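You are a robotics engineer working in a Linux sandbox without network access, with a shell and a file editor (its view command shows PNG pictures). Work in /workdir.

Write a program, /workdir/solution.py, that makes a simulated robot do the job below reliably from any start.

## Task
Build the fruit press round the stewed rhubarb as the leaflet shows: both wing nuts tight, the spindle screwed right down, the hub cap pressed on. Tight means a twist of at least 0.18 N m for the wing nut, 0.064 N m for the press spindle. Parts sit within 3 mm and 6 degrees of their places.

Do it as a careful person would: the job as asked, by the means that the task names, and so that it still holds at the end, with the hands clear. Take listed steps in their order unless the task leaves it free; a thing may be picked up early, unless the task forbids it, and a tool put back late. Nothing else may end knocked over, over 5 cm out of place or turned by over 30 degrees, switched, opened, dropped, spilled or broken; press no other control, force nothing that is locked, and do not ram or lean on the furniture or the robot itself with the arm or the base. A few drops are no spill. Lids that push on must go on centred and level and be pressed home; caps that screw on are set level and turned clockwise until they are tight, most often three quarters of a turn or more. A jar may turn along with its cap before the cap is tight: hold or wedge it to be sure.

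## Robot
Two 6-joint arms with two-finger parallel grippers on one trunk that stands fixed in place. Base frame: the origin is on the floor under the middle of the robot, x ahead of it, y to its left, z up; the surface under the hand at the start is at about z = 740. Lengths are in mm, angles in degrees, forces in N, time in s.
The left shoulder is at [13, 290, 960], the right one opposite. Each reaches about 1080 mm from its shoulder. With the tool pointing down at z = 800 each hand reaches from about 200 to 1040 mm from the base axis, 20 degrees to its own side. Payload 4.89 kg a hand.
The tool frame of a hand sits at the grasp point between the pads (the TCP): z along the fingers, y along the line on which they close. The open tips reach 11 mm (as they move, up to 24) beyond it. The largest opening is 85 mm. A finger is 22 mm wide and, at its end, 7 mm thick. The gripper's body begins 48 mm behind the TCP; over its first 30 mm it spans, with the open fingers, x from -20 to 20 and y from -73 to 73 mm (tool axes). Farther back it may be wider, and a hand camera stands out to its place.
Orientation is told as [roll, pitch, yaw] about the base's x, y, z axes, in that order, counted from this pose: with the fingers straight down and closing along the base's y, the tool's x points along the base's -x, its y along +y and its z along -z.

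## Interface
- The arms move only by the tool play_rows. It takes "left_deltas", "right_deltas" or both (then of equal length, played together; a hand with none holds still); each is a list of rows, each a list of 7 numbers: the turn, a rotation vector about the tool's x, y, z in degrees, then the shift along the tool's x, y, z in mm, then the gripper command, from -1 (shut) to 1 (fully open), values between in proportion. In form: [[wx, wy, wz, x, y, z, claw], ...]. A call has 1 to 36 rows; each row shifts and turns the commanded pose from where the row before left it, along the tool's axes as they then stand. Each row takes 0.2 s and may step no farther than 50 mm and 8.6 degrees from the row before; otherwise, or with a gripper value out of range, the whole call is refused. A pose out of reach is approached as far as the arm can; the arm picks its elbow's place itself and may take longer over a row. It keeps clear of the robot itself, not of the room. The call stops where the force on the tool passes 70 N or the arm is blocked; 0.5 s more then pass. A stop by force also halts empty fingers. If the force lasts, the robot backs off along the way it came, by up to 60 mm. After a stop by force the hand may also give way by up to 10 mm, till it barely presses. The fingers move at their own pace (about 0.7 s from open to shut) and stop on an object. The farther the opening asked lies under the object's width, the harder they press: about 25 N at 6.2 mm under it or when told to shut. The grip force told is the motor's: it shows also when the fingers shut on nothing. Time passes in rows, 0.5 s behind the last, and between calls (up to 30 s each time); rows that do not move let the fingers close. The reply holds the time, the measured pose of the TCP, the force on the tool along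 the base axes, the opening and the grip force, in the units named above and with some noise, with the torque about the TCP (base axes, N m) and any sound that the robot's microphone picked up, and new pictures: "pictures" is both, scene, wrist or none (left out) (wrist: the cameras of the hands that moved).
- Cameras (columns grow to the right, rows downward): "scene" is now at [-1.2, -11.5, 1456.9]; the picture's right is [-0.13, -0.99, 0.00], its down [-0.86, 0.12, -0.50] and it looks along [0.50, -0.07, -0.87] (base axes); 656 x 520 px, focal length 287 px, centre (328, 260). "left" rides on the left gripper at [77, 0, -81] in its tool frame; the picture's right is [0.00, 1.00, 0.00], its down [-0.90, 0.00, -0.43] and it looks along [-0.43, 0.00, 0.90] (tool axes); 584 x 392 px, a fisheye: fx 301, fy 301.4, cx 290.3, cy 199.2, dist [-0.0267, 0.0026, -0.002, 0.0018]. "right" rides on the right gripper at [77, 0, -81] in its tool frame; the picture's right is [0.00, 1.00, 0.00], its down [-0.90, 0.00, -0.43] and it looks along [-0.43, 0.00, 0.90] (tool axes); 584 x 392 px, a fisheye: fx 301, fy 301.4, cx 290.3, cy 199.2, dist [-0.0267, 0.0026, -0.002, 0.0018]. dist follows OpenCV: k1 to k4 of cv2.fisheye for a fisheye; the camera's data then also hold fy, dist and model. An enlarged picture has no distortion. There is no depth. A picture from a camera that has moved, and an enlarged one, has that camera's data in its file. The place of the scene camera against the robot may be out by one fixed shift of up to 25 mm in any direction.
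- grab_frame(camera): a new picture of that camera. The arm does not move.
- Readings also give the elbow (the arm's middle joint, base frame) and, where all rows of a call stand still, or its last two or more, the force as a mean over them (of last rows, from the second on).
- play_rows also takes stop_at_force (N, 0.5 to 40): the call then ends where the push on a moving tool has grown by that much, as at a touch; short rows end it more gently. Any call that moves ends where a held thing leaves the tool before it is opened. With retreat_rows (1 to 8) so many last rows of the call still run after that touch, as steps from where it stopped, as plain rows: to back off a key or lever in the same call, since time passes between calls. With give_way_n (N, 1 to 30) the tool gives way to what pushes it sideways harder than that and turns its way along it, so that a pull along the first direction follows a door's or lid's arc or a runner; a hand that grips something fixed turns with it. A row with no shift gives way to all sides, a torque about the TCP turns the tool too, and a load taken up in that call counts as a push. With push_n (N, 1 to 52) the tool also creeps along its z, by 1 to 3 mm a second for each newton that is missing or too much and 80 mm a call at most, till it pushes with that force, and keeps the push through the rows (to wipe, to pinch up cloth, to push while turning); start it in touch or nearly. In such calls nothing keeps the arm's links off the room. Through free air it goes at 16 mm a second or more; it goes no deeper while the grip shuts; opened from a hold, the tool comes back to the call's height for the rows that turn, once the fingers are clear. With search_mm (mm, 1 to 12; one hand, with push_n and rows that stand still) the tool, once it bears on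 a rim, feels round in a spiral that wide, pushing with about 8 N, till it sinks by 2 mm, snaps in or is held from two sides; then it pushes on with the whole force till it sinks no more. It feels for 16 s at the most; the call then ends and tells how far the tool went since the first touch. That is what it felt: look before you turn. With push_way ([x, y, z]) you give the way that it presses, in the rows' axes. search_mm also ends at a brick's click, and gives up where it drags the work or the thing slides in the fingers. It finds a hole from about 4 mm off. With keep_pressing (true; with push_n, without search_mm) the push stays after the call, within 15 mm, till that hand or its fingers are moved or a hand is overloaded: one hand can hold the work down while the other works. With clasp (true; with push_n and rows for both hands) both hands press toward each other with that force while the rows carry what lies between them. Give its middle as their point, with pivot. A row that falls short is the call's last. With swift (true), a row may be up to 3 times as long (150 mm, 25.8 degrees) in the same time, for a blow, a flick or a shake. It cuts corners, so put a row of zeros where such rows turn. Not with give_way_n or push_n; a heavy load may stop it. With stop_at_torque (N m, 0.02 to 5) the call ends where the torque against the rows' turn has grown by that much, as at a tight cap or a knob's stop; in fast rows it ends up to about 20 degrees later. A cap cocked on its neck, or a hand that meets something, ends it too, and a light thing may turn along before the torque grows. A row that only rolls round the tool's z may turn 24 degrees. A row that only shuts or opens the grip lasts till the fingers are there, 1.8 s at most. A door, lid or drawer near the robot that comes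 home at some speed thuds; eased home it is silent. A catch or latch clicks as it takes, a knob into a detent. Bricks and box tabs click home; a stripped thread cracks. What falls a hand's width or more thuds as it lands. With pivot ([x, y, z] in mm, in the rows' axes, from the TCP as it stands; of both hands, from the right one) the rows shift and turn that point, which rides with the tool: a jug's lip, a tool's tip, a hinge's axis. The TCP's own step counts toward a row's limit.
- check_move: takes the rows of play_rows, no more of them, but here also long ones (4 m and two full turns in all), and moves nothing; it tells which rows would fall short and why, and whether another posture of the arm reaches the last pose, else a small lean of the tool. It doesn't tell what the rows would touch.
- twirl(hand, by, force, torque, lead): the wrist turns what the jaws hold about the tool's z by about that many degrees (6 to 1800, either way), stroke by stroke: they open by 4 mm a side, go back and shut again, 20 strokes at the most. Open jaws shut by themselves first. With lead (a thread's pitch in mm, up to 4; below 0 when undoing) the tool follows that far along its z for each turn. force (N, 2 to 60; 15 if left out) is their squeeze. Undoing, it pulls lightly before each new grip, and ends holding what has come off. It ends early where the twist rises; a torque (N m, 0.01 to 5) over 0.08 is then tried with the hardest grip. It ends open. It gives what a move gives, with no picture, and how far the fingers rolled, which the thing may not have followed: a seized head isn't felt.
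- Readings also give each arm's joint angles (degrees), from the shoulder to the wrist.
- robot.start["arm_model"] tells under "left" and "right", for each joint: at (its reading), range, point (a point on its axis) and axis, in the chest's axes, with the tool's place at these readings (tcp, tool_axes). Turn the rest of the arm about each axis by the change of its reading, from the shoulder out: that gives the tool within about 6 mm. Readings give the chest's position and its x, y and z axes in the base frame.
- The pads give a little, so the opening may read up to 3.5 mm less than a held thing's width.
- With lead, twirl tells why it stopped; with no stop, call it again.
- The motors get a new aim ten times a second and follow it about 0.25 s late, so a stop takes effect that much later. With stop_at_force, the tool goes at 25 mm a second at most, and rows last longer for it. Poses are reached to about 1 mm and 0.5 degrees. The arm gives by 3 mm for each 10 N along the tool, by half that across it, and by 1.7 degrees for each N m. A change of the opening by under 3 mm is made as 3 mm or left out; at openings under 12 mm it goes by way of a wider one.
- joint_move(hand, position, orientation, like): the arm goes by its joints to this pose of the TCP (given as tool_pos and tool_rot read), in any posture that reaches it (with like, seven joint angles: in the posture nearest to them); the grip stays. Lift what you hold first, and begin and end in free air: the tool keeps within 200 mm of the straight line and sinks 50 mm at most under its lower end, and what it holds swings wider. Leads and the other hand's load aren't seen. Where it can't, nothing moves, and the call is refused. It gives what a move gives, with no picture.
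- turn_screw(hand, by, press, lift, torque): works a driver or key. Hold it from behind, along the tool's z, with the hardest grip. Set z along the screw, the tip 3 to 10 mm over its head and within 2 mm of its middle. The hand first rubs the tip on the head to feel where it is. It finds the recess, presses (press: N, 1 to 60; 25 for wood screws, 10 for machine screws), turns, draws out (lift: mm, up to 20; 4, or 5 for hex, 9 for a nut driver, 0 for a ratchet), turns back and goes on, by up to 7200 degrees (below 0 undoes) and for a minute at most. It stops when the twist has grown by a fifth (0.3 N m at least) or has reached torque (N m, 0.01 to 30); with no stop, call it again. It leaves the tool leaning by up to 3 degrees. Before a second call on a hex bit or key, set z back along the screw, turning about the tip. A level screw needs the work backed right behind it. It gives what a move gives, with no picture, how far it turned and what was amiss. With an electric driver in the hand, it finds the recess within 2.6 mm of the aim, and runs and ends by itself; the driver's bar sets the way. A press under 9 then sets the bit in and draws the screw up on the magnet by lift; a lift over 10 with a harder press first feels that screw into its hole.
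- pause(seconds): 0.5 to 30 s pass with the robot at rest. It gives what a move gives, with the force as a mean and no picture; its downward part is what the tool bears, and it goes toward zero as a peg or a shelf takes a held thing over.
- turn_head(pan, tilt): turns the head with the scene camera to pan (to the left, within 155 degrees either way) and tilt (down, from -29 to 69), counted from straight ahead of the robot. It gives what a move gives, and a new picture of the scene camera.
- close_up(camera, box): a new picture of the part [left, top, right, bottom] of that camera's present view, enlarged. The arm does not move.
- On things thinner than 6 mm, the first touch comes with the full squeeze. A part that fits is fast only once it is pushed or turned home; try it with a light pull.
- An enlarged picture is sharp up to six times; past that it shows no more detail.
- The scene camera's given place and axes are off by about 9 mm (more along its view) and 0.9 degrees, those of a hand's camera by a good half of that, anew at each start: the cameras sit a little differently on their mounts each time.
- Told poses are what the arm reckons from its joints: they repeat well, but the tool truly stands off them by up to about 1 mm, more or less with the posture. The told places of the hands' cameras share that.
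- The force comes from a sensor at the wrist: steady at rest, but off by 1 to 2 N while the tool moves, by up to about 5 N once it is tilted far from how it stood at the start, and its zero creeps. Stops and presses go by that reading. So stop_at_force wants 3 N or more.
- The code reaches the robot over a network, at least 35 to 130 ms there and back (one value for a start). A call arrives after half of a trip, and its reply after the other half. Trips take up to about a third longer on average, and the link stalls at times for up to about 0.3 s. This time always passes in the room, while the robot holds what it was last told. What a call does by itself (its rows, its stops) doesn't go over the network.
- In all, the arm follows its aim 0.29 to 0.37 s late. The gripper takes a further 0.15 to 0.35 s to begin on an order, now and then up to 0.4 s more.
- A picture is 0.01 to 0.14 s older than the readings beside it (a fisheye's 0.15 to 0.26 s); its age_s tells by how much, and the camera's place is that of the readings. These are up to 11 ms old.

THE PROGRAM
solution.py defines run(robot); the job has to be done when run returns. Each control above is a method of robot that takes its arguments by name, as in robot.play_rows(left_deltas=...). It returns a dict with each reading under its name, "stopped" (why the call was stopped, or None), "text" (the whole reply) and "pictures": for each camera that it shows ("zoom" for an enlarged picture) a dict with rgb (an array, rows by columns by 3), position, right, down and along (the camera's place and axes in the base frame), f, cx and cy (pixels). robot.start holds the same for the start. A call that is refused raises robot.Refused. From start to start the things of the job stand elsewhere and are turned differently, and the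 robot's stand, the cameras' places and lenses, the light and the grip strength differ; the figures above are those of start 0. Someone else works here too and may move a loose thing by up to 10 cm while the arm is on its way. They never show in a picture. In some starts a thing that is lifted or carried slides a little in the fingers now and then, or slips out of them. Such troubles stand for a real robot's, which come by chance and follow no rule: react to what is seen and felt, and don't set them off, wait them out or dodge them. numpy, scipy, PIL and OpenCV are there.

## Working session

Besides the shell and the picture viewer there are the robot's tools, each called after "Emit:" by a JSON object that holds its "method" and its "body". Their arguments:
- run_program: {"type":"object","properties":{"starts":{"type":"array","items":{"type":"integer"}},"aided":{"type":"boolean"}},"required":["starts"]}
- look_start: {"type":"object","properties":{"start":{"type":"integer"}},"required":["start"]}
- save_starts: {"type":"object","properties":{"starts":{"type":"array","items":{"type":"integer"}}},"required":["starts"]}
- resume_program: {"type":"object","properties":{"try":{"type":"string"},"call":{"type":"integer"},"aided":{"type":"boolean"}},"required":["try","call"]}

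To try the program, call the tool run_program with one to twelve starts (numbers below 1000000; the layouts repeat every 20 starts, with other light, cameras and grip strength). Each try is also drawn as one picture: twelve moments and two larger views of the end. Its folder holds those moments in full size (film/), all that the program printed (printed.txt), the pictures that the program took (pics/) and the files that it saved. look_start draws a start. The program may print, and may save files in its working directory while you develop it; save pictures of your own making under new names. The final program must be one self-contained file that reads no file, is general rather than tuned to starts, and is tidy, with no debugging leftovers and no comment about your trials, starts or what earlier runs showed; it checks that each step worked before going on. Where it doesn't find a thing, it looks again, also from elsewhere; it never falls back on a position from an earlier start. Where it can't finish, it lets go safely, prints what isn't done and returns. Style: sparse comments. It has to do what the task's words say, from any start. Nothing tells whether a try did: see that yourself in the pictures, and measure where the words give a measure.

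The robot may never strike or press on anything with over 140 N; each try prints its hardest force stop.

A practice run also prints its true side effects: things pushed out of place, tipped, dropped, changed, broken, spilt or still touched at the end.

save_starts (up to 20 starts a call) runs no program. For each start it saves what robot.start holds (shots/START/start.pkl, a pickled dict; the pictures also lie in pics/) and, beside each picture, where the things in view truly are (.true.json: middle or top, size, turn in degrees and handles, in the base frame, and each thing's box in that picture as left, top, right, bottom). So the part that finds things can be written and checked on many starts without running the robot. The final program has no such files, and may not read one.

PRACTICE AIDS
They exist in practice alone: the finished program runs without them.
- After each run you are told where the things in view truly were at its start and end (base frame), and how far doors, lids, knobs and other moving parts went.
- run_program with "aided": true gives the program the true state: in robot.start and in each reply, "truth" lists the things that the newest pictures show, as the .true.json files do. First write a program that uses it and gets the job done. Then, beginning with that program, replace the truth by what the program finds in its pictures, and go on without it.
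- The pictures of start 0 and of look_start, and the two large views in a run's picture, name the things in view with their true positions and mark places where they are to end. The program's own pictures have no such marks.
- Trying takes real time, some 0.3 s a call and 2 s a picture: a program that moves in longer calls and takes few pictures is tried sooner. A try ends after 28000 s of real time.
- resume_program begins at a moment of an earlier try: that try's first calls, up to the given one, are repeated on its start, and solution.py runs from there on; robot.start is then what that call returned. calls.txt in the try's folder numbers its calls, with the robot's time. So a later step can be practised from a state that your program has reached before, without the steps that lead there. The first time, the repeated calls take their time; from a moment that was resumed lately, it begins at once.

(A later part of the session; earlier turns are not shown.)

```bash
cd /workdir && cat src/20_parts.py src/40_bench.py
```

```text
# ---------------------------------------------------------------- the parts, as measured on the kit

TABLE_HEIGHT, MAT_THICKNESS = 740.0, 9.0
PLATE_TOP, PAN_FLOOR, RHUBARB, SHOULDER, STUD_TOP = 24.0, 28.0, 73.0, 126.0, 181.5
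POST, BLOCK_OFFSET = 100.0, 20.0
UPRIGHT, LYING, FLIPPED = np.eye(3), rot('x', 90), rot('x', 180)
ROUND = 0


def arc(radius, angles):
    return radius * np.c_[np.cos(np.radians(angles)), np.sin(np.radians(angles))]


def spun(degrees):
    return pose(R=rot('z', degrees))


def level_ways(headings):
    return np.c_[arc(1, headings), np.zeros(len(headings))]


ANY = level_ways(range(0, 180, 15))
LEANS = (0, 12, 24, 36, 48, 60)


class Pinch:
    """A place for the pads: its middle, the lines on which they may close, and how deep the tips go.

    The pads may lean and stand aside by the amounts given. On a part that lies askew they reach
    deeper, to both ends of the span. A rough pinch serves only to move the part to a better place.
    """

    def __init__(self, middle, ways, width, depths, cost=0, leans=LEANS, asides=(0, 4, 7), span=0, rough=False):
        self.middle, self.ways = np.array(middle, float), np.vstack([ways, np.negative(ways)])
        self.width, self.depths, self.cost, self.span, self.rough = width, depths, cost, span, rough
        self.leans, self.asides = ({*values, *np.negative(values)} for values in (leans, asides))


class Kind:
    """A sort of part. period: its symmetry about z; rests: how it may be found lying; drop: how far it may fall."""

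    def __init__(self, name, colour, shape, period=ROUND, pinches=(), rests=(UPRIGHT,), reversible=False, drop=2.5):
        self.name, self.colour, self.shape, self.period = name, colour, shape, period
        self.pinches, self.rests, self.reversible, self.drop = pinches, rests, reversible, drop

    def resting(self, R, xy, ground):
        """The pose with this orientation, its middle over xy and its lowest point on the ground."""
        middle = R @ self.shape.middle
        return pose((*(xy - middle[:2]), ground - (self.shape.corners @ R[2]).min()), R)

    def turns(self, rest, step):
        """The orientations that look different while it lies that way."""
        span = self.period if abs(rest[2, 2]) > 0.9 else 180 if self.reversible else 360
        n = max(1, int(np.ceil(span / step)))
        return [rot('z', span * i / n) @ rest for i in range(n)]

    def flipped(self, T):
        return T @ turned(np.eye(4), 180, self.shape.middle, 'x')

    def likenesses(self, T, step=15):
        """The poses in which the part looks as it does at T."""
        ways = [T, self.flipped(T)] if self.reversible else [T]
        return np.array([way @ spun(a) for way in ways for a in range(0, 360, self.period or step)])


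def wall_pinches(radius, z, width, depth, step):
    return [Pinch(radius * way + z * UP, way, width, [depth], 0, (0, 12), [0]) for way in level_ways(range(0, 360, step))]


def bar_pinches(y, z, width, offset):
    plain = [Pinch((x, y, z), Y, width, (7, 5, 3, 1), abs(x), asides=[0]) for x in (0, -offset, offset)]
    return plain + [Pinch((0, y, z + 3), Y, width, [3], 30, LEANS[2:], [7])]


WING = [(7.5, 1.3), (15.4, 4.1), (20.8, 13.1), (20, 21.6), (14.6, 21.7), (7.5, 11.4)]

MAT = Kind('mat', 'blue', Shape([box((-410.4, 410.4), (-163.8, 163.8), -MAT_THICKNESS, 0)], spacing=6), 180)
LEAFLET = Kind('leaflet', 'grey', Shape([box((-219, 219), (0, 310), -2, 0, pose(R=rot('x', 53)))], spacing=6), 360)
EASEL = Kind('room round the leaflet', None, Shape(
    [Prism([(-16, 0), (260, 0), (200, 260), (178, 260)], -234, 234, pose(R=rot('z', 90) @ LYING))]))
BASE = Kind('base', 'red', Shape(
    [box((-120, 120), (-85, 85), 3, 19.5), box((-115, 115), (-80, 80), 0, PLATE_TOP, drawn=False)]
    + [box((75, 88), (-3, 3), PLATE_TOP, 32, spun(a), drawn=False) for a in range(45, 360, 90)]
    + [tube for x in (-POST, POST) for tube in (
        Tube(12, PLATE_TOP, 28.7, xy=(x, 0), drawn=False), Tube(7.5, 19, 122, xy=(x, 0)),
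        Tube(8, 120, 125.6, xy=(x, 0), drawn=False), Tube(3.8, 125, 179.3, xy=(x, 0)))],
    [(x, 0, z, r) for x in (-POST, POST) for z, r in ((28.7, 12), (125.6, 8))], 2.5), 180)
STAND = Kind('spindle stand', 'wood', Shape([box((-20, 20), (-20, 20), 0, 32)], [(0, 0, 32, 7.7)]), 90)
REST = Kind('washer rest', 'wood', Shape([box((-22, 22), (-5, 5), 0, 8)], spacing=1), 180)
PAN = Kind('juice pan', 'grey', Shape(
    [Tube(74.3, 0, 24, 71), Tube(71, 0, 4, drawn=False)]
    + [box((56.5, 60), (-3.5, 3.5), 4, 10, spun(a)) for a in range(0, 360, 60)], spacing=2),
    60, wall_pinches(72.6, 16, 4, 8, 30))
BASKET = Kind('basket', 'warm', Shape(
    [box((48.5, 55.2), (-6.7, 6.7), 0, 75, spun(a)) for a in range(0, 360, 20)]
    + [Tube(48.5, 0, 45, drawn=False)], spacing=4), 20, wall_pinches(51.8, 62, 6.5, 11, 20))
BOARD = Kind('half-round board', 'wood', Shape(
    [Prism(arc(46, np.linspace(1.3, 178.7, 13)), 0, 12), box((-32.7, 32.7), (13, 27), 12, 31)], spacing=2),
    360, bar_pinches(20, 23, 14, 12))
BLOCK = Kind('pressing block', 'brown', Shape([box((-40, 40), (-10, 10), 0, 20)]),
             180, bar_pinches(0, 11, 20, 15))
PAD = Kind('pressure pad', 'black', Shape([Tube(29, 0, 14, marks=[(8, 14)])]),
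           ROUND, [Pinch((0, 0, 7), ANY, 58, (4.5, 3, 1.5))])
COLLAR = Kind('spacer collar', 'black', Shape([Tube(11, 0, 24, 5)], spacing=1),
              ROUND, [Pinch((0, 0, 12), ANY, 22, (7, 5, 3, 1.5)), Pinch((0, 0, 12), UP, 24, (7, 4, 1), rough=True)],
              (UPRIGHT, LYING), True)
BEAM = Kind('cross beam', 'red', Shape(
    [box((-118, 118), (-17, 17), 0, 20)],
    [(0, 0, 20, 13), (0, 0, 20, 7), (POST, 0, 20, 4.7), (-POST, 0, 20, 4.7)], 2),
    180, bar_pinches(0, 11, 34, 15))
WASHER = Kind('washer', 'mirror', Shape([Tube(12, 0, 3, 4.7)], spacing=1),
              ROUND, [Pinch((0, 0, 1.5), ANY, 24, (3, 1.3), leans=[0])], reversible=True, drop=4.5)
NUT = Kind('wing nut', 'gold', Shape(
    [Tube(8.25, 0, 12.2, 5)] + [Prism(WING, -1.6, 1.6, pose(R=rot('z', a) @ LYING)) for a in (0, 180)], spacing=1),
    180, [Pinch((0, 0, 17), X, 41.5, (8, 7, 6, 5, 4, 3, 2, 1.3), 0, [0], (0, 2, 4), 41.5),
          Pinch((0, 0, 14), X, 41.5, (5, 3.5, 2), 60, LEANS[:4], span=41.5, rough=True),
          Pinch((0, 0, 9), UP, 19, (6, 3, 0, -2.5), rough=True)], (UPRIGHT, LYING, rot('x', 123)))
SPINDLE = Kind('spindle', 'mirror', Shape(
    [Tube(3.9, 0, 14.5), Tube(5.3, 14.5, 49.6), Tube(15.1, 49.6, 65.8), Tube(4.9, 65.8, 94.8)], spacing=1),
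    ROUND, [Pinch((0, 0, 58), ANY, 30, (7, 5, 3), asides=(0, 4)),
            Pinch((0, 0, 35), ANY, 13, (6, 4), 20, (0, 24), (0, 4), rough=True),
            Pinch((0, 0, 80), ANY, 10, (6, 4), 40, (0, 24), (0, 4), rough=True)], (UPRIGHT, LYING))
WHEEL = Kind('hand wheel', 'black', Shape(
    [Tube(13, 0, 21.7, 5.3), Ring(37.8, 4.9, 4.7)]
    + [box((13, 33.2), (-2.75, 2.75), 2.3, 7.6, spun(a)) for a in range(0, 360, 60)]),
    60, [Pinch((0, 0, 16), ANY, 26, (5, 3.5), leans=LEANS[:3])])
CAP = Kind('hub cap', 'gold', Shape([Tube(11, 0, 13.4)], spacing=1),
           ROUND, [Pinch((0, 0, 7), ANY, 22, (4.5, 3, 1.5)), Pinch((0, 0, 6.7), UP, 13.4, (7, 4, 1), rough=True)],
           (UPRIGHT, LYING))
KIT = {PAN: 1, BASKET: 1, BEAM: 1, WHEEL: 1, PAD: 1, BOARD: 2, BLOCK: 2, STAND: 1, SPINDLE: 1,
       WASHER: 2, CAP: 1, NUT: 2, COLLAR: 2, REST: 2}


class Thing:
    def __init__(self, kind, T):
        self.kind, self.shape, self.T = kind, kind.shape, T
        self.fitted = False

    @property
    def middle(self):
        return apply(self.T, self.shape.middle)

    @property
    def top(self):
        return apply(self.T, self.shape.corners)[:, 2].max()

    @property
    def bottom(self):
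        return apply(self.T, self.shape.corners)[:, 2].min()

    def distance(self, P):
        return self.shape.distance(apply(inv(self.T), P))


def reach_of_tips(opening):
    """How far the finger tips stand beyond the TCP: they swing forward as they shut."""
    return np.sqrt(57.5 ** 2 - (opening / 2 - 5.5) ** 2) - 33


def finger_outline(opening):
    """One finger as convex polygons in the tool's y and z, each with its half width."""
    y, z = opening / 2, reach_of_tips(opening)
    knuckle = (55 + opening / 12, -63 - opening / 3.5)
    return [([(y, z), (y, z - 38), (y + 7, z - 38), (y + 7, z)], 11),
            ([(y + 7, z - 12.5), (y + 7, z - 40), (y + 19, z - 40), (y + 15.5, z - 20), (y + 12.5, z - 12.5)], 8),
            ([(y + 7, z - 18), (y + 7, z - 50), (y + 32, z - 52), (y + 14, z - 34)], 13.5),
            ([(y + 2, z - 40), (6, -80), (knuckle[0] + 7, knuckle[1] - 8), (knuckle[0] + 7, knuckle[1] + 4),
              (y + 32, z - 48)], 19.5)]


@functools.lru_cache(None)
def fingers(opening):
    side_view = np.array([[0.0, 0, 1], [1, 0, 0], [0, 1, 0]])
    solids = [Prism(polygon, -half, half, pose(R=rot('z', a) @ side_view))
              for a in (0, 180) for polygon, half in finger_outline(opening)]
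    return Shape(solids + [box((-20, 20), (-30, 30), -80, -48), Tube(38, -150, -70)])


# ---------------------------------------------------------------- the bench

class Trouble(Exception):
    """Something went wrong that a new look may mend."""


def slab(x, y, z, T=np.eye(4)):
    return Thing(Kind('room', None, Shape([box(x, y, *z)])), T)


def clearance(points, radii, things):
    """For each set of spheres (n, m, 3), the gap to the nearest of the things, up to 50 mm."""
    gaps = np.full(points.shape[:2], 50.0)
    radii = np.broadcast_to(radii, gaps.shape)
    for thing in things:
        corners = apply(thing.T, thing.shape.corners)
        outside = np.maximum(corners.min(0) - points, points - corners.max(0)).max(-1)
        near = outside - radii < gaps.min(1, keepdims=True)
        if near.any():
            gaps[near] = np.minimum(gaps[near], thing.distance(points[near]) - radii[near])
    return gaps.min(1)


class Bench:
    """What is known of the table and of the things on it."""

    def __init__(self):
        self.floor = [slab((-300, 1500), (-1500, 1500), (0, TABLE_HEIGHT))]
        self.room = [slab((-300, 165), (-650, 650), (0, 785))]
        self.unseen = [slab((165, 1500), (-1500, 1500), (0, 990))]
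        self.things, self.mistakes, self.misgrips = [], [], []
        self.base = self.mat = None

    @property
    def level(self):
        return self.mat.T[2, 3]

    def all_of(self, kind):
        return [thing for thing in self.things if thing.kind is kind]

    def others(self, *left_out):
        return [thing for thing in self.things if thing not in left_out]

    def obstacles(self, *left_out):
        return self.others(*left_out) + self.room + self.unseen

    def ground(self, xy):
        """The height of what a loose part would rest on there."""
        line = np.c_[np.tile(xy, (220, 1)), self.level + np.arange(-20, 200)]
        carriers = self.floor + [thing for thing in self.things if thing.fitted or thing.kind is REST]
        return line[np.min([thing.distance(line) for thing in carriers], 0) < 0.5, 2].max()

    def trust(self, kind, P):
        """Parts lie on the blue mat or near it; off it, bright steel and wood are easily mistaken."""
        off = (np.abs(apply(inv(self.mat.T), P)[:, :2]) - MAT.shape.corners.max(0)[:2]).max(1)
        beside = 0 if kind in (STAND, REST) else 0.4 if kind.colour == 'mirror' else 1
        return np.where(off < -3, 1, beside / (1 + ((off - kind.shape.reach).clip(0) / 90) ** 2))

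    def clashes(self, kind, T, former=None):
        """Whether the foot of such a part at T would lie inside something else."""
        P = apply(T, kind.shape.inside)
        foot = P[P[:, 2] < P[:, 2].min() + 8]
        return any(np.mean(other.distance(foot) < 1) > 0.2 for other in self.obstacles(former)
                   if {kind, other.kind} not in ({SPINDLE, STAND}, {WASHER, REST}))

    def credit(self, kind, T, former):
        """Low for a pose that floats or is sunk in, or where a near look has found nothing."""
        P = apply(T, kind.shape.cloud)
        sunk = -min(top.distance(P).min() for top in self.floor)
        afloat = min(other.distance(P).min() for other in self.floor + self.others(former))
        afloat -= REST.shape.corners[:, 2].max() if kind is WASHER else 0
        doubts = sum(k is kind and np.linalg.norm(p - T[:3, 3]) < 20 for k, p in self.mistakes)
        return 0.4 ** doubts / (1 + (max(sunk, afloat, 0) / 7) ** 2)

    def detect(self, views, kind, low, high, count=1, former=None):
        """Likely poses of a part between low and high, the best first: (score, pose)."""
        found, level = [], former.bottom if former else self.level
        for rest in kind.rests:
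            height = apply(kind.resting(rest, np.zeros(2), 0), kind.shape.cloud)[:, 2].max()
            spots = blobs(views, kind, rest, low, high, level + max(12, 0.7 * height), lambda P: self.trust(kind, P))
            laid = ((match, kind.resting(R, xy, self.ground(xy))) for match, R, xy in spots)
            for match, T in itertools.islice((x for x in laid if not self.clashes(kind, x[1], former)),
                                             count + (6 if kind is COLLAR else 3)):
                ends = [0] if abs(T[2, 2]) > 0.9 or kind.reversible else [0, 180]
                for start in [turned(T, a, apply(T, kind.shape.cloud.mean(0))) for a in ends]:
                    found += [(share * np.sqrt(match) * self.credit(kind, T, former), T)
                              for share, T in settle(views, kind, start, 12, 9)]
        return sorted(found, key=lambda f: -f[0])

    def take_stock(self, views):
        """Finds all loose things anew, the large ones first."""
        self.things, self.unseen = [thing for thing in self.things if thing.fitted], []
        T = search(among(views, self.obstacles()), MAT.shape, [self.mat.T], grid(45, 3), 2)[0][1]
        self.mat.T = fit(views, MAT.shape, T, np.array([10, 10, 0.05, 0.01, 0.01, 2]), (6, 4, 2, 1.3))[1]
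        corners = apply(self.mat.T, MAT.shape.corners)[:, :2]
        low, high = corners.min(0) - (60, 130), corners.max(0) + (90, 100)
        for kind, count in KIT.items():
            missing = count - len(self.all_of(kind))
            for score, T in self.detect(among(views, self.obstacles()), kind, low, high, missing) if missing else []:
                if score > 0.12 and len(self.all_of(kind)) < count and not self.clashes(kind, T):
                    self.things.append(Thing(kind, T))

    def seated(self, thing):
        """The thing's pose, set level and down on its ground where it nearly is so."""
        T, tilt = thing.T, tilt_of(thing.T)
        if 0 < tilt < min(6, 180 / thing.shape.reach):
            T = turned(T, tilt, thing.middle, np.cross(T[:3, 2], UP))
        grounds = self.floor + (self.all_of(REST) if thing.kind is WASHER else [])
        P = apply(T, thing.shape.cloud)
        lowest = min(top.distance(P + 3 * UP).min() for top in grounds) - 3
        return shifted(T, -lowest * UP) if abs(lowest) < 2.5 else thing.T

    def neighbours(self, thing, reach):
        """The loose things within reach of this one, the nearest first."""
        P = apply(thing.T, thing.shape.cloud)
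        gaps = {other: other.distance(P).min() for other in self.others(thing) if not other.fitted}
        return sorted((other for other in gaps if gaps[other] < reach), key=gaps.get)

    def lying_on(self, thing):
        P = np.vstack([apply(thing.T, thing.shape.cloud) + rise * UP for rise in (3, 8, 15)])
        return [other for other in self.neighbours(thing, 15)
                if other.middle[2] > thing.middle[2] and other.distance(P).min() < -1.5]

    def free_spots(self, thing, count=8):
        """Places on the mat with room for the thing and the hand, roomy and near ones first."""
        local, limit = grid(400, 20), MAT.shape.corners.max(0)[:2] - thing.shape.reach - 10
        spots = apply(self.mat.T, local[np.all(np.abs(local[:, :2]) < limit, 1)])
        room = clearance(spots[:, None] + 5 * UP, thing.shape.reach, self.obstacles(thing))
        handy = np.min([np.linalg.norm((spots - arm_base(hand))[:, :2], axis=1) for hand in SIDE], 0) > 350
        found = []
        for i in np.argsort(np.linalg.norm(spots - thing.middle, axis=1) - 12 * room):
            if handy[i] and room[i] > 12 and len(found) < count and all(np.linalg.norm(spots[i] - p) > 45 for p in found):
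                found.append(spots[i])
        return found
```

```bash
cd /workdir && cat src/10_geometry.py src/15_arm.py
```

```text
"""Builds the fruit press of the leaflet with two arms and their hand cameras."""
import functools
import itertools

import cv2
import numpy as np
from scipy.spatial.transform import Rotation

X, Y, UP = np.eye(3)
DOWN = np.diag([-1.0, 1.0, -1.0])


# ---------------------------------------------------------------- geometry

def rot(axis, degrees):
    axis = np.eye(3)['xyz'.index(axis)] if isinstance(axis, str) else unit(axis)
    x, y, z = axis
    k = np.array([[0, -z, y], [z, 0, -x], [-y, x, 0]])
    a = np.radians(degrees)
    return np.eye(3) + np.sin(a) * k + (1 - np.cos(a)) * k @ k


def unit(v):
    v = np.asarray(v, float)
    return v / np.maximum(np.linalg.norm(v, axis=-1, keepdims=True), 1e-12)


def pose(p=(0, 0, 0), R=None):
    T = np.eye(4)
    T[:3, 3] = p
    if R is not None:
        T[:3, :3] = R
    return T


def flat(x, y, z, yaw=0.0):
    return pose((x, y, z), rot('z', yaw))


def inv(T):
    return pose(-T[:3, :3].T @ T[:3, 3], T[:3, :3].T)


def apply(T, P):
    return np.asarray(P, float) @ T[:3, :3].T + T[:3, 3]


def spread(T, P):
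    """The points as each of the poses (n, 4, 4) carries them."""
    return P @ T[:, :3, :3].transpose(0, 2, 1) + T[:, None, :3, 3]


def shifted(T, d):
    T = np.array(T, float)
    T[..., :3, 3] += d
    return T


def backed(T, distance):
    return T @ pose((0, 0, -distance))


def apart(A, B):
    """The distance and the angle between two poses."""
    cosine = (np.trace(A[:3, :3].T @ B[:3, :3]) - 1) / 2
    return np.linalg.norm(A[:3, 3] - B[:3, 3]), np.degrees(np.arccos(np.clip(cosine, -1, 1)))


def turned(T, degrees, centre, axis='z'):
    R = rot(axis, degrees)
    return pose(centre + R @ (T[:3, 3] - centre), R @ T[:3, :3])


def rotvec(R):
    return Rotation.from_matrix(R).as_rotvec(degrees=True)


def from_rotvec(v):
    return rot(v, np.linalg.norm(v)) if np.any(v) else np.eye(3)


def angle_between(a, b):
    return np.degrees(np.arccos(np.clip(unit(a) @ unit(b), -1, 1)))


def wrap(a, period=360.0):
    return (a + period / 2) % period - period / 2


def heading(v):
    return np.degrees(np.arctan2(v[1], v[0]))


def yaw_of(T):
    return heading(T[:3, 0])


def tilt_of(T):
    return angle_between(T[:3, 2], UP)


def lies(T):
    return T[2, 2] < 0.9


def swing(a, b):
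    """The smallest rotation that takes direction a to direction b."""
    axis = np.cross(a, b)
    return rot(axis, angle_between(a, b)) if np.linalg.norm(axis) > 1e-9 else np.eye(3)


def line_samples(a, b, spacing):
    length = np.linalg.norm(b - a)
    n = max(1, int(round(length / spacing)))
    inset = min(0.3, 1.0 / length)
    s = inset + (1 - 2 * inset) * (np.arange(n) + 0.5) / n
    return a + s[:, None] * (b - a), np.tile((b - a) / length, (n, 1))


class Prism:
    """A convex polygon (anticlockwise, in x and y) drawn out from z0 to z1."""

    def __init__(self, polygon, z0, z1, at=None, drawn=True):
        at = np.eye(4) if at is None else at
        polygon = np.asarray(polygon, float)
        n = len(polygon)
        self.corners = apply(at, np.vstack([np.c_[polygon, np.full(n, z)] for z in (z0, z1)]))
        side = np.roll(polygon, -1, 0) - polygon
        normals = np.vstack([unit(np.c_[side[:, 1], -side[:, 0], np.zeros(n)]), -UP, UP])
        self.normals = normals @ at[:3, :3].T
        self.offsets = np.sum(self.normals * self.corners[list(range(n)) + [0, n]], 1)
        self.lines = [line for i in range(n) for line in (
            (i, (i + 1) % n, i, n), (n + i, n + (i + 1) % n, i, n + 1), (i, n + i, i, (i - 1) % n))]
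        self.drawn = drawn

    def distance(self, P):
        return (P @ self.normals.T - self.offsets).max(-1)

    def crossed(self, P, eye):
        height = P @ self.normals.T - self.offsets + 0.2
        rate = (eye - P) @ self.normals.T
        t = -height / np.where(np.abs(rate) < 1e-9, 1e-9, rate)
        return np.where(rate < 0, t, 0).max(1).clip(0) < np.where(rate >= 0, t, 1).min(1).clip(None, 1)

    def edges(self, eye, spacing):
        facing = self.normals @ eye > self.offsets
        for a, b, f, g in self.lines:
            sharp = self.normals[f] @ self.normals[g] < 0.5
            if facing[f] != facing[g] or (facing[f] and sharp):
                yield line_samples(self.corners[a], self.corners[b], spacing)


def box(x, y, z0, z1, at=None, drawn=True):
    return Prism([(x[0], y[0]), (x[1], y[0]), (x[1], y[1]), (x[0], y[1])], z0, z1, at, drawn)


class Tube:
    """A cylinder along z, with or without a bore; marks are further (radius, z) circles on it."""

    def __init__(self, radius, z0, z1, bore=0.0, xy=(0, 0), marks=(), drawn=True):
        self.radius, self.bore, self.z0, self.z1 = radius, bore, z0, z1
        self.origin = np.array([*xy, 0.0])
        self.circles = [(r, z) for r in (radius, bore) if r for z in (z0, z1)] + list(marks)
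        a = np.arange(16) * np.pi / 8
        ring = radius * np.c_[np.cos(a), np.sin(a)]
        self.corners = np.vstack([np.c_[ring, np.full(16, z)] for z in (z0, z1)]) + self.origin
        self.drawn = drawn

    def distance(self, P):
        r = np.linalg.norm((P - self.origin)[..., :2], axis=-1)
        across = np.maximum(r - self.radius, self.bore - r if self.bore else -np.inf)
        along = np.maximum(self.z0 - P[..., 2], P[..., 2] - self.z1)
        return np.hypot(across.clip(0), along.clip(0)) + np.maximum(across, along).clip(None, 0)

    def crossed(self, P, eye):
        ray, P = eye - P, P - self.origin
        a = np.sum(ray[:, :2] ** 2, 1) + 1e-9
        b = np.sum(ray[:, :2] * P[:, :2], 1) / a

        def within(radius):
            half = np.sqrt((b * b - (np.sum(P[:, :2] ** 2, 1) - radius ** 2) / a).clip(0))
            return -b - half, -b + half

        rise = np.where(np.abs(ray[:, 2]) < 1e-9, 1e-9, ray[:, 2])
        ends = np.sort([(self.z0 + 0.2 - P[:, 2]) / rise, (self.z1 - 0.2 - P[:, 2]) / rise], 0)
        enter, leave = within(self.radius - 0.2)
        enter, leave = np.maximum(enter, ends[0]).clip(0), np.minimum(leave, ends[1]).clip(None, 1)
        if not self.bore:
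            return enter < leave
        hollow = within(self.bore + 0.2)
        return (enter < leave) & ((enter < hollow[0]) | (leave > hollow[1]))

    def edges(self, eye, spacing):
        for radius, z in self.circles:
            yield circle_samples(self.origin + z * UP, radius, spacing)
        eye = eye - self.origin
        reach = np.hypot(eye[0], eye[1])
        if reach > self.radius + 1 and self.z1 - self.z0 > 3:
            for sign in (-1, 1):
                a = np.arctan2(eye[1], eye[0]) + sign * np.arccos(self.radius / reach)
                foot = self.origin + self.radius * np.array([np.cos(a), np.sin(a), 0])
                yield line_samples(foot + self.z0 * UP, foot + self.z1 * UP, spacing)


class Ring(Tube):
    """A torus round z."""

    def __init__(self, radius, z, girth):
        super().__init__(radius + 0.7 * girth, z - 0.7 * girth, z + 0.7 * girth, radius - 0.7 * girth)
        self.core, self.girth = (z * UP, radius), girth
        self.corners = Tube(radius + girth, max(0, z - girth), z + girth).corners

    def edges(self, eye, spacing):
        P, tangent = circle_samples(*self.core, spacing)
        aside = self.girth * unit(np.cross(tangent, eye - P))
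        return [(P + aside, tangent), (P - aside, tangent)]


def circle_samples(centre, radius, spacing):
    n = max(16, int(2 * np.pi * radius / spacing))
    a = 2 * np.pi * np.arange(n) / n
    c, s, o = np.cos(a), np.sin(a), np.zeros(n)
    return centre + radius * np.c_[c, s, o], np.c_[-s, c, o]


class Shape:
    """Solids, and circles (x, y, z, radius) that show on them."""

    def __init__(self, solids, circles=(), spacing=1.5):
        self.solids, self.circles, self.spacing = solids, circles, spacing
        self.corners = np.vstack([s.corners for s in solids])
        self.middle = (self.corners.min(0) + self.corners.max(0)) / 2
        self.reach = np.linalg.norm(self.corners - self.middle, axis=1).max()

    def filling(self, step):
        spans = [np.arange(a + step / 2, b, step) for a, b in zip(self.corners.min(0), self.corners.max(0))]
        P = np.stack(np.meshgrid(*spans), -1).reshape(-1, 3)
        return P[self.distance(P) < 0] if len(P) else P

    def cloud(self):
        return np.vstack([self.corners, self.filling(max(4.0, self.reach / 10))])

    def inside(self):
        return self.filling(max(1.5, self.reach / 25))

    def distance(self, P):
        return np.min([s.distance(P) for s in self.solids], 0)

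    def hides(self, P, eye):
        ray = unit(eye - P)
        near = np.linalg.norm(np.cross(self.middle - P, ray), axis=1) < self.reach
        hidden = np.zeros(len(P), bool)
        if near.any():
            hidden[near] = np.any([s.crossed(P[near], eye) for s in self.solids], 0)
        return hidden

    def edges(self, eye):
        """Points and tangents of the edges that an eye sees."""
        found = [e for s in self.solids if s.drawn for e in s.edges(eye, self.spacing)]
        found += [circle_samples(np.array(c[:3], float), c[3], self.spacing) for c in self.circles]
        P, tangent = np.vstack([e[0] for e in found]), np.vstack([e[1] for e in found])
        seen = ~self.hides(P, eye)
        return P[seen], tangent[seen]


# ---------------------------------------------------------------- the arms' build

SIDE = {'left': 1, 'right': -1}
LENS = np.array([77.0, 0.0, -81.0])
GAZE = np.array([-0.4307, 0.0, 0.9024])
UPPER_ARM, FOREARM, WRIST_OFFSET, WRIST_LINK, TOOL_LENGTH = 425.0, 392.0, 134.0, 100.0, 242.0
JOINT_RANGE = np.array([[-170, 170], [-95, 112], [15, 156], [-66, 273], [30, 150], [-170, 170]])


def arm_base(hand):
    return np.array([60.0, 420.0 * SIDE[hand], 960.0])


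def solve_arm(hand, T):
    """Joint angles and link points for tool poses (n, 4, 4); nan where they are out of reach."""
    s, base = SIDE[hand], arm_base(hand)
    x, z = T[:, :3, 0], T[:, :3, 2]
    wrist = T[:, :3, 3] - TOOL_LENGTH * z
    d = wrist - base
    with np.errstate(invalid='ignore'):
        pan = np.arctan2(d[:, 1], d[:, 0]) + s * np.arcsin(WRIST_OFFSET / np.hypot(d[:, 0], d[:, 1]))
        ahead = np.c_[np.cos(pan), np.sin(pan), 0 * pan]
        across = np.c_[-np.sin(pan), np.cos(pan), 0 * pan]
        link = unit(np.cross(z, across))
        knuckle = wrist - WRIST_LINK * link
        out, up = np.sum((knuckle - base) * ahead, 1), knuckle[:, 2] - base[2]
        bend = np.arccos((out ** 2 + up ** 2 - UPPER_ARM ** 2 - FOREARM ** 2) / (2 * UPPER_ARM * FOREARM))
    lift = np.arctan2(out, up) - np.arctan2(FOREARM * np.sin(bend), UPPER_ARM + FOREARM * np.cos(bend))
    droop = np.arctan2(-link[:, 2], np.sum(link * ahead, 1))
    sway = np.pi / 2 + s * np.arcsin(np.sum(z * across, 1).clip(-1, 1))
    roll = -s * np.arctan2(np.sum(np.cross(-link, x) * z, 1), -np.sum(link * x, 1))
    q = np.degrees(np.c_[-s * pan, lift, bend, lift + bend - droop, sway, roll])
    elbow = base + UPPER_ARM * (np.sin(lift)[:, None] * ahead + np.cos(lift)[:, None] * UP)
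    inward = -s * WRIST_OFFSET * across
    points = dict(shoulder=base + inward, upper_elbow=elbow + inward, elbow=elbow,
                  forearm_end=knuckle - inward, knuckle=knuckle, wrist=wrist)
    return q, points


def tool_pose(hand, q):
    """The tool's pose at these joint angles."""
    s = SIDE[hand]
    droop, pan = q[1] + q[2] - q[3], rot('z', -s * q[0])
    wrist = (UPPER_ARM * rot('y', q[1])[:, 2] + FOREARM * rot('y', q[1] + q[2])[:, 2]
             + WRIST_LINK * rot('y', droop)[:, 0] - (0, s * WRIST_OFFSET, 0))
    R = pan @ rot('y', droop) @ rot('x', s * (q[4] - 90)) @ rot('z', s * q[5]) @ DOWN
    return pose(arm_base(hand) + pan @ wrist + TOOL_LENGTH * R[:, 2], R)


def segment_distance(P, a, b):
    ab = b - a
    t = (np.sum((P - a) * ab, -1) / np.sum(ab * ab, -1)).clip(0, 1)
    return np.linalg.norm(P - a - t[..., None] * ab, axis=-1)


def within_reach(hand, T, slack=0.0):
    """Which of the tool poses the arm takes without meeting a joint's end or its own upper arm."""
    q, points = solve_arm(hand, T)
    fine = np.all((q >= JOINT_RANGE[:, 0] - slack) & (q <= JOINT_RANGE[:, 1] + slack), 1)
    for P, room in ((points['wrist'], 235), (T[:, :3, 3], 170), (T[:, :3, 3] + T[:, :3, :3] @ LENS, 125)):
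        fine &= segment_distance(P, points['shoulder'], points['upper_elbow']) > room - 3 * slack
    return fine


@functools.lru_cache(None)
def hand_spheres(opening):
    """The gripper and its camera as spheres (x, y, z, radius) in the tool's frame."""
    y, z = opening / 2, reach_of_tips(opening)
    knuckle = np.array([52 + opening / 12, -65 - opening / 3.5])
    finger = [(x, y + 3.5, z - back, 3.5) for x in (-7.5, 0, 7.5) for back in (3.5, 9, 15, 22, 30)]
    finger += [(x, y + out, z - 0.5, 0.5) for x in (-10.5, 10.5) for out in (0.5, 6.5)]
    finger += [(x, y + out, z - back, 4.5) for x in (-3, 3) for out, back in ((8, 17), (10.5, 22), (11.5, 28))]
    finger += [(x, y + out, z - back, 8) for x in (-6, 6) for out, back in ((7, 33), (15, 43), (24, 52))]
    finger += [(x, *point, 14) for x in (-8, 8) for point in (knuckle, (knuckle + (y + 20, z - 56)) / 2)]
    body = [(0, side, -67, 21) for side in (-20, 0, 20)] + [(0, 0, -back, 43) for back in (100, 130, 160)]
    body += [(-45, side, -back, 24) for side in (-15, 15) for back in (95, 120)]
    body += [(55, 0, -100, 22), (84, -10, -88, 22), (84, 10, -88, 22)]
    return np.array(finger + [(x, -y, z, r) for x, y, z, r in finger] + body)


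def arm_spheres(hand, T, opening):
    """Middles (n, m, 3) and radii of spheres that cover the hand, the wrist and the forearm."""
    local, p = hand_spheres(round(opening)), solve_arm(hand, T)[1]
    links = [(p['wrist'] + 45 * T[:, :3, 2], 48), (p['wrist'], 62), ((p['wrist'] + p['knuckle']) / 2, 50),
             (p['knuckle'], 62), ((p['knuckle'] + p['forearm_end']) / 2, 50), (p['forearm_end'], 62)]
    links += [(p['forearm_end'] + share * (p['elbow'] - p['forearm_end']), 55) for share in (0.2, 0.4, 0.6)]
    middles = np.concatenate([spread(T, local[:, :3]), np.stack([P for P, _ in links], 1)], 1)
    return middles, np.r_[local[:, 3], [radius for _, radius in links]]
```

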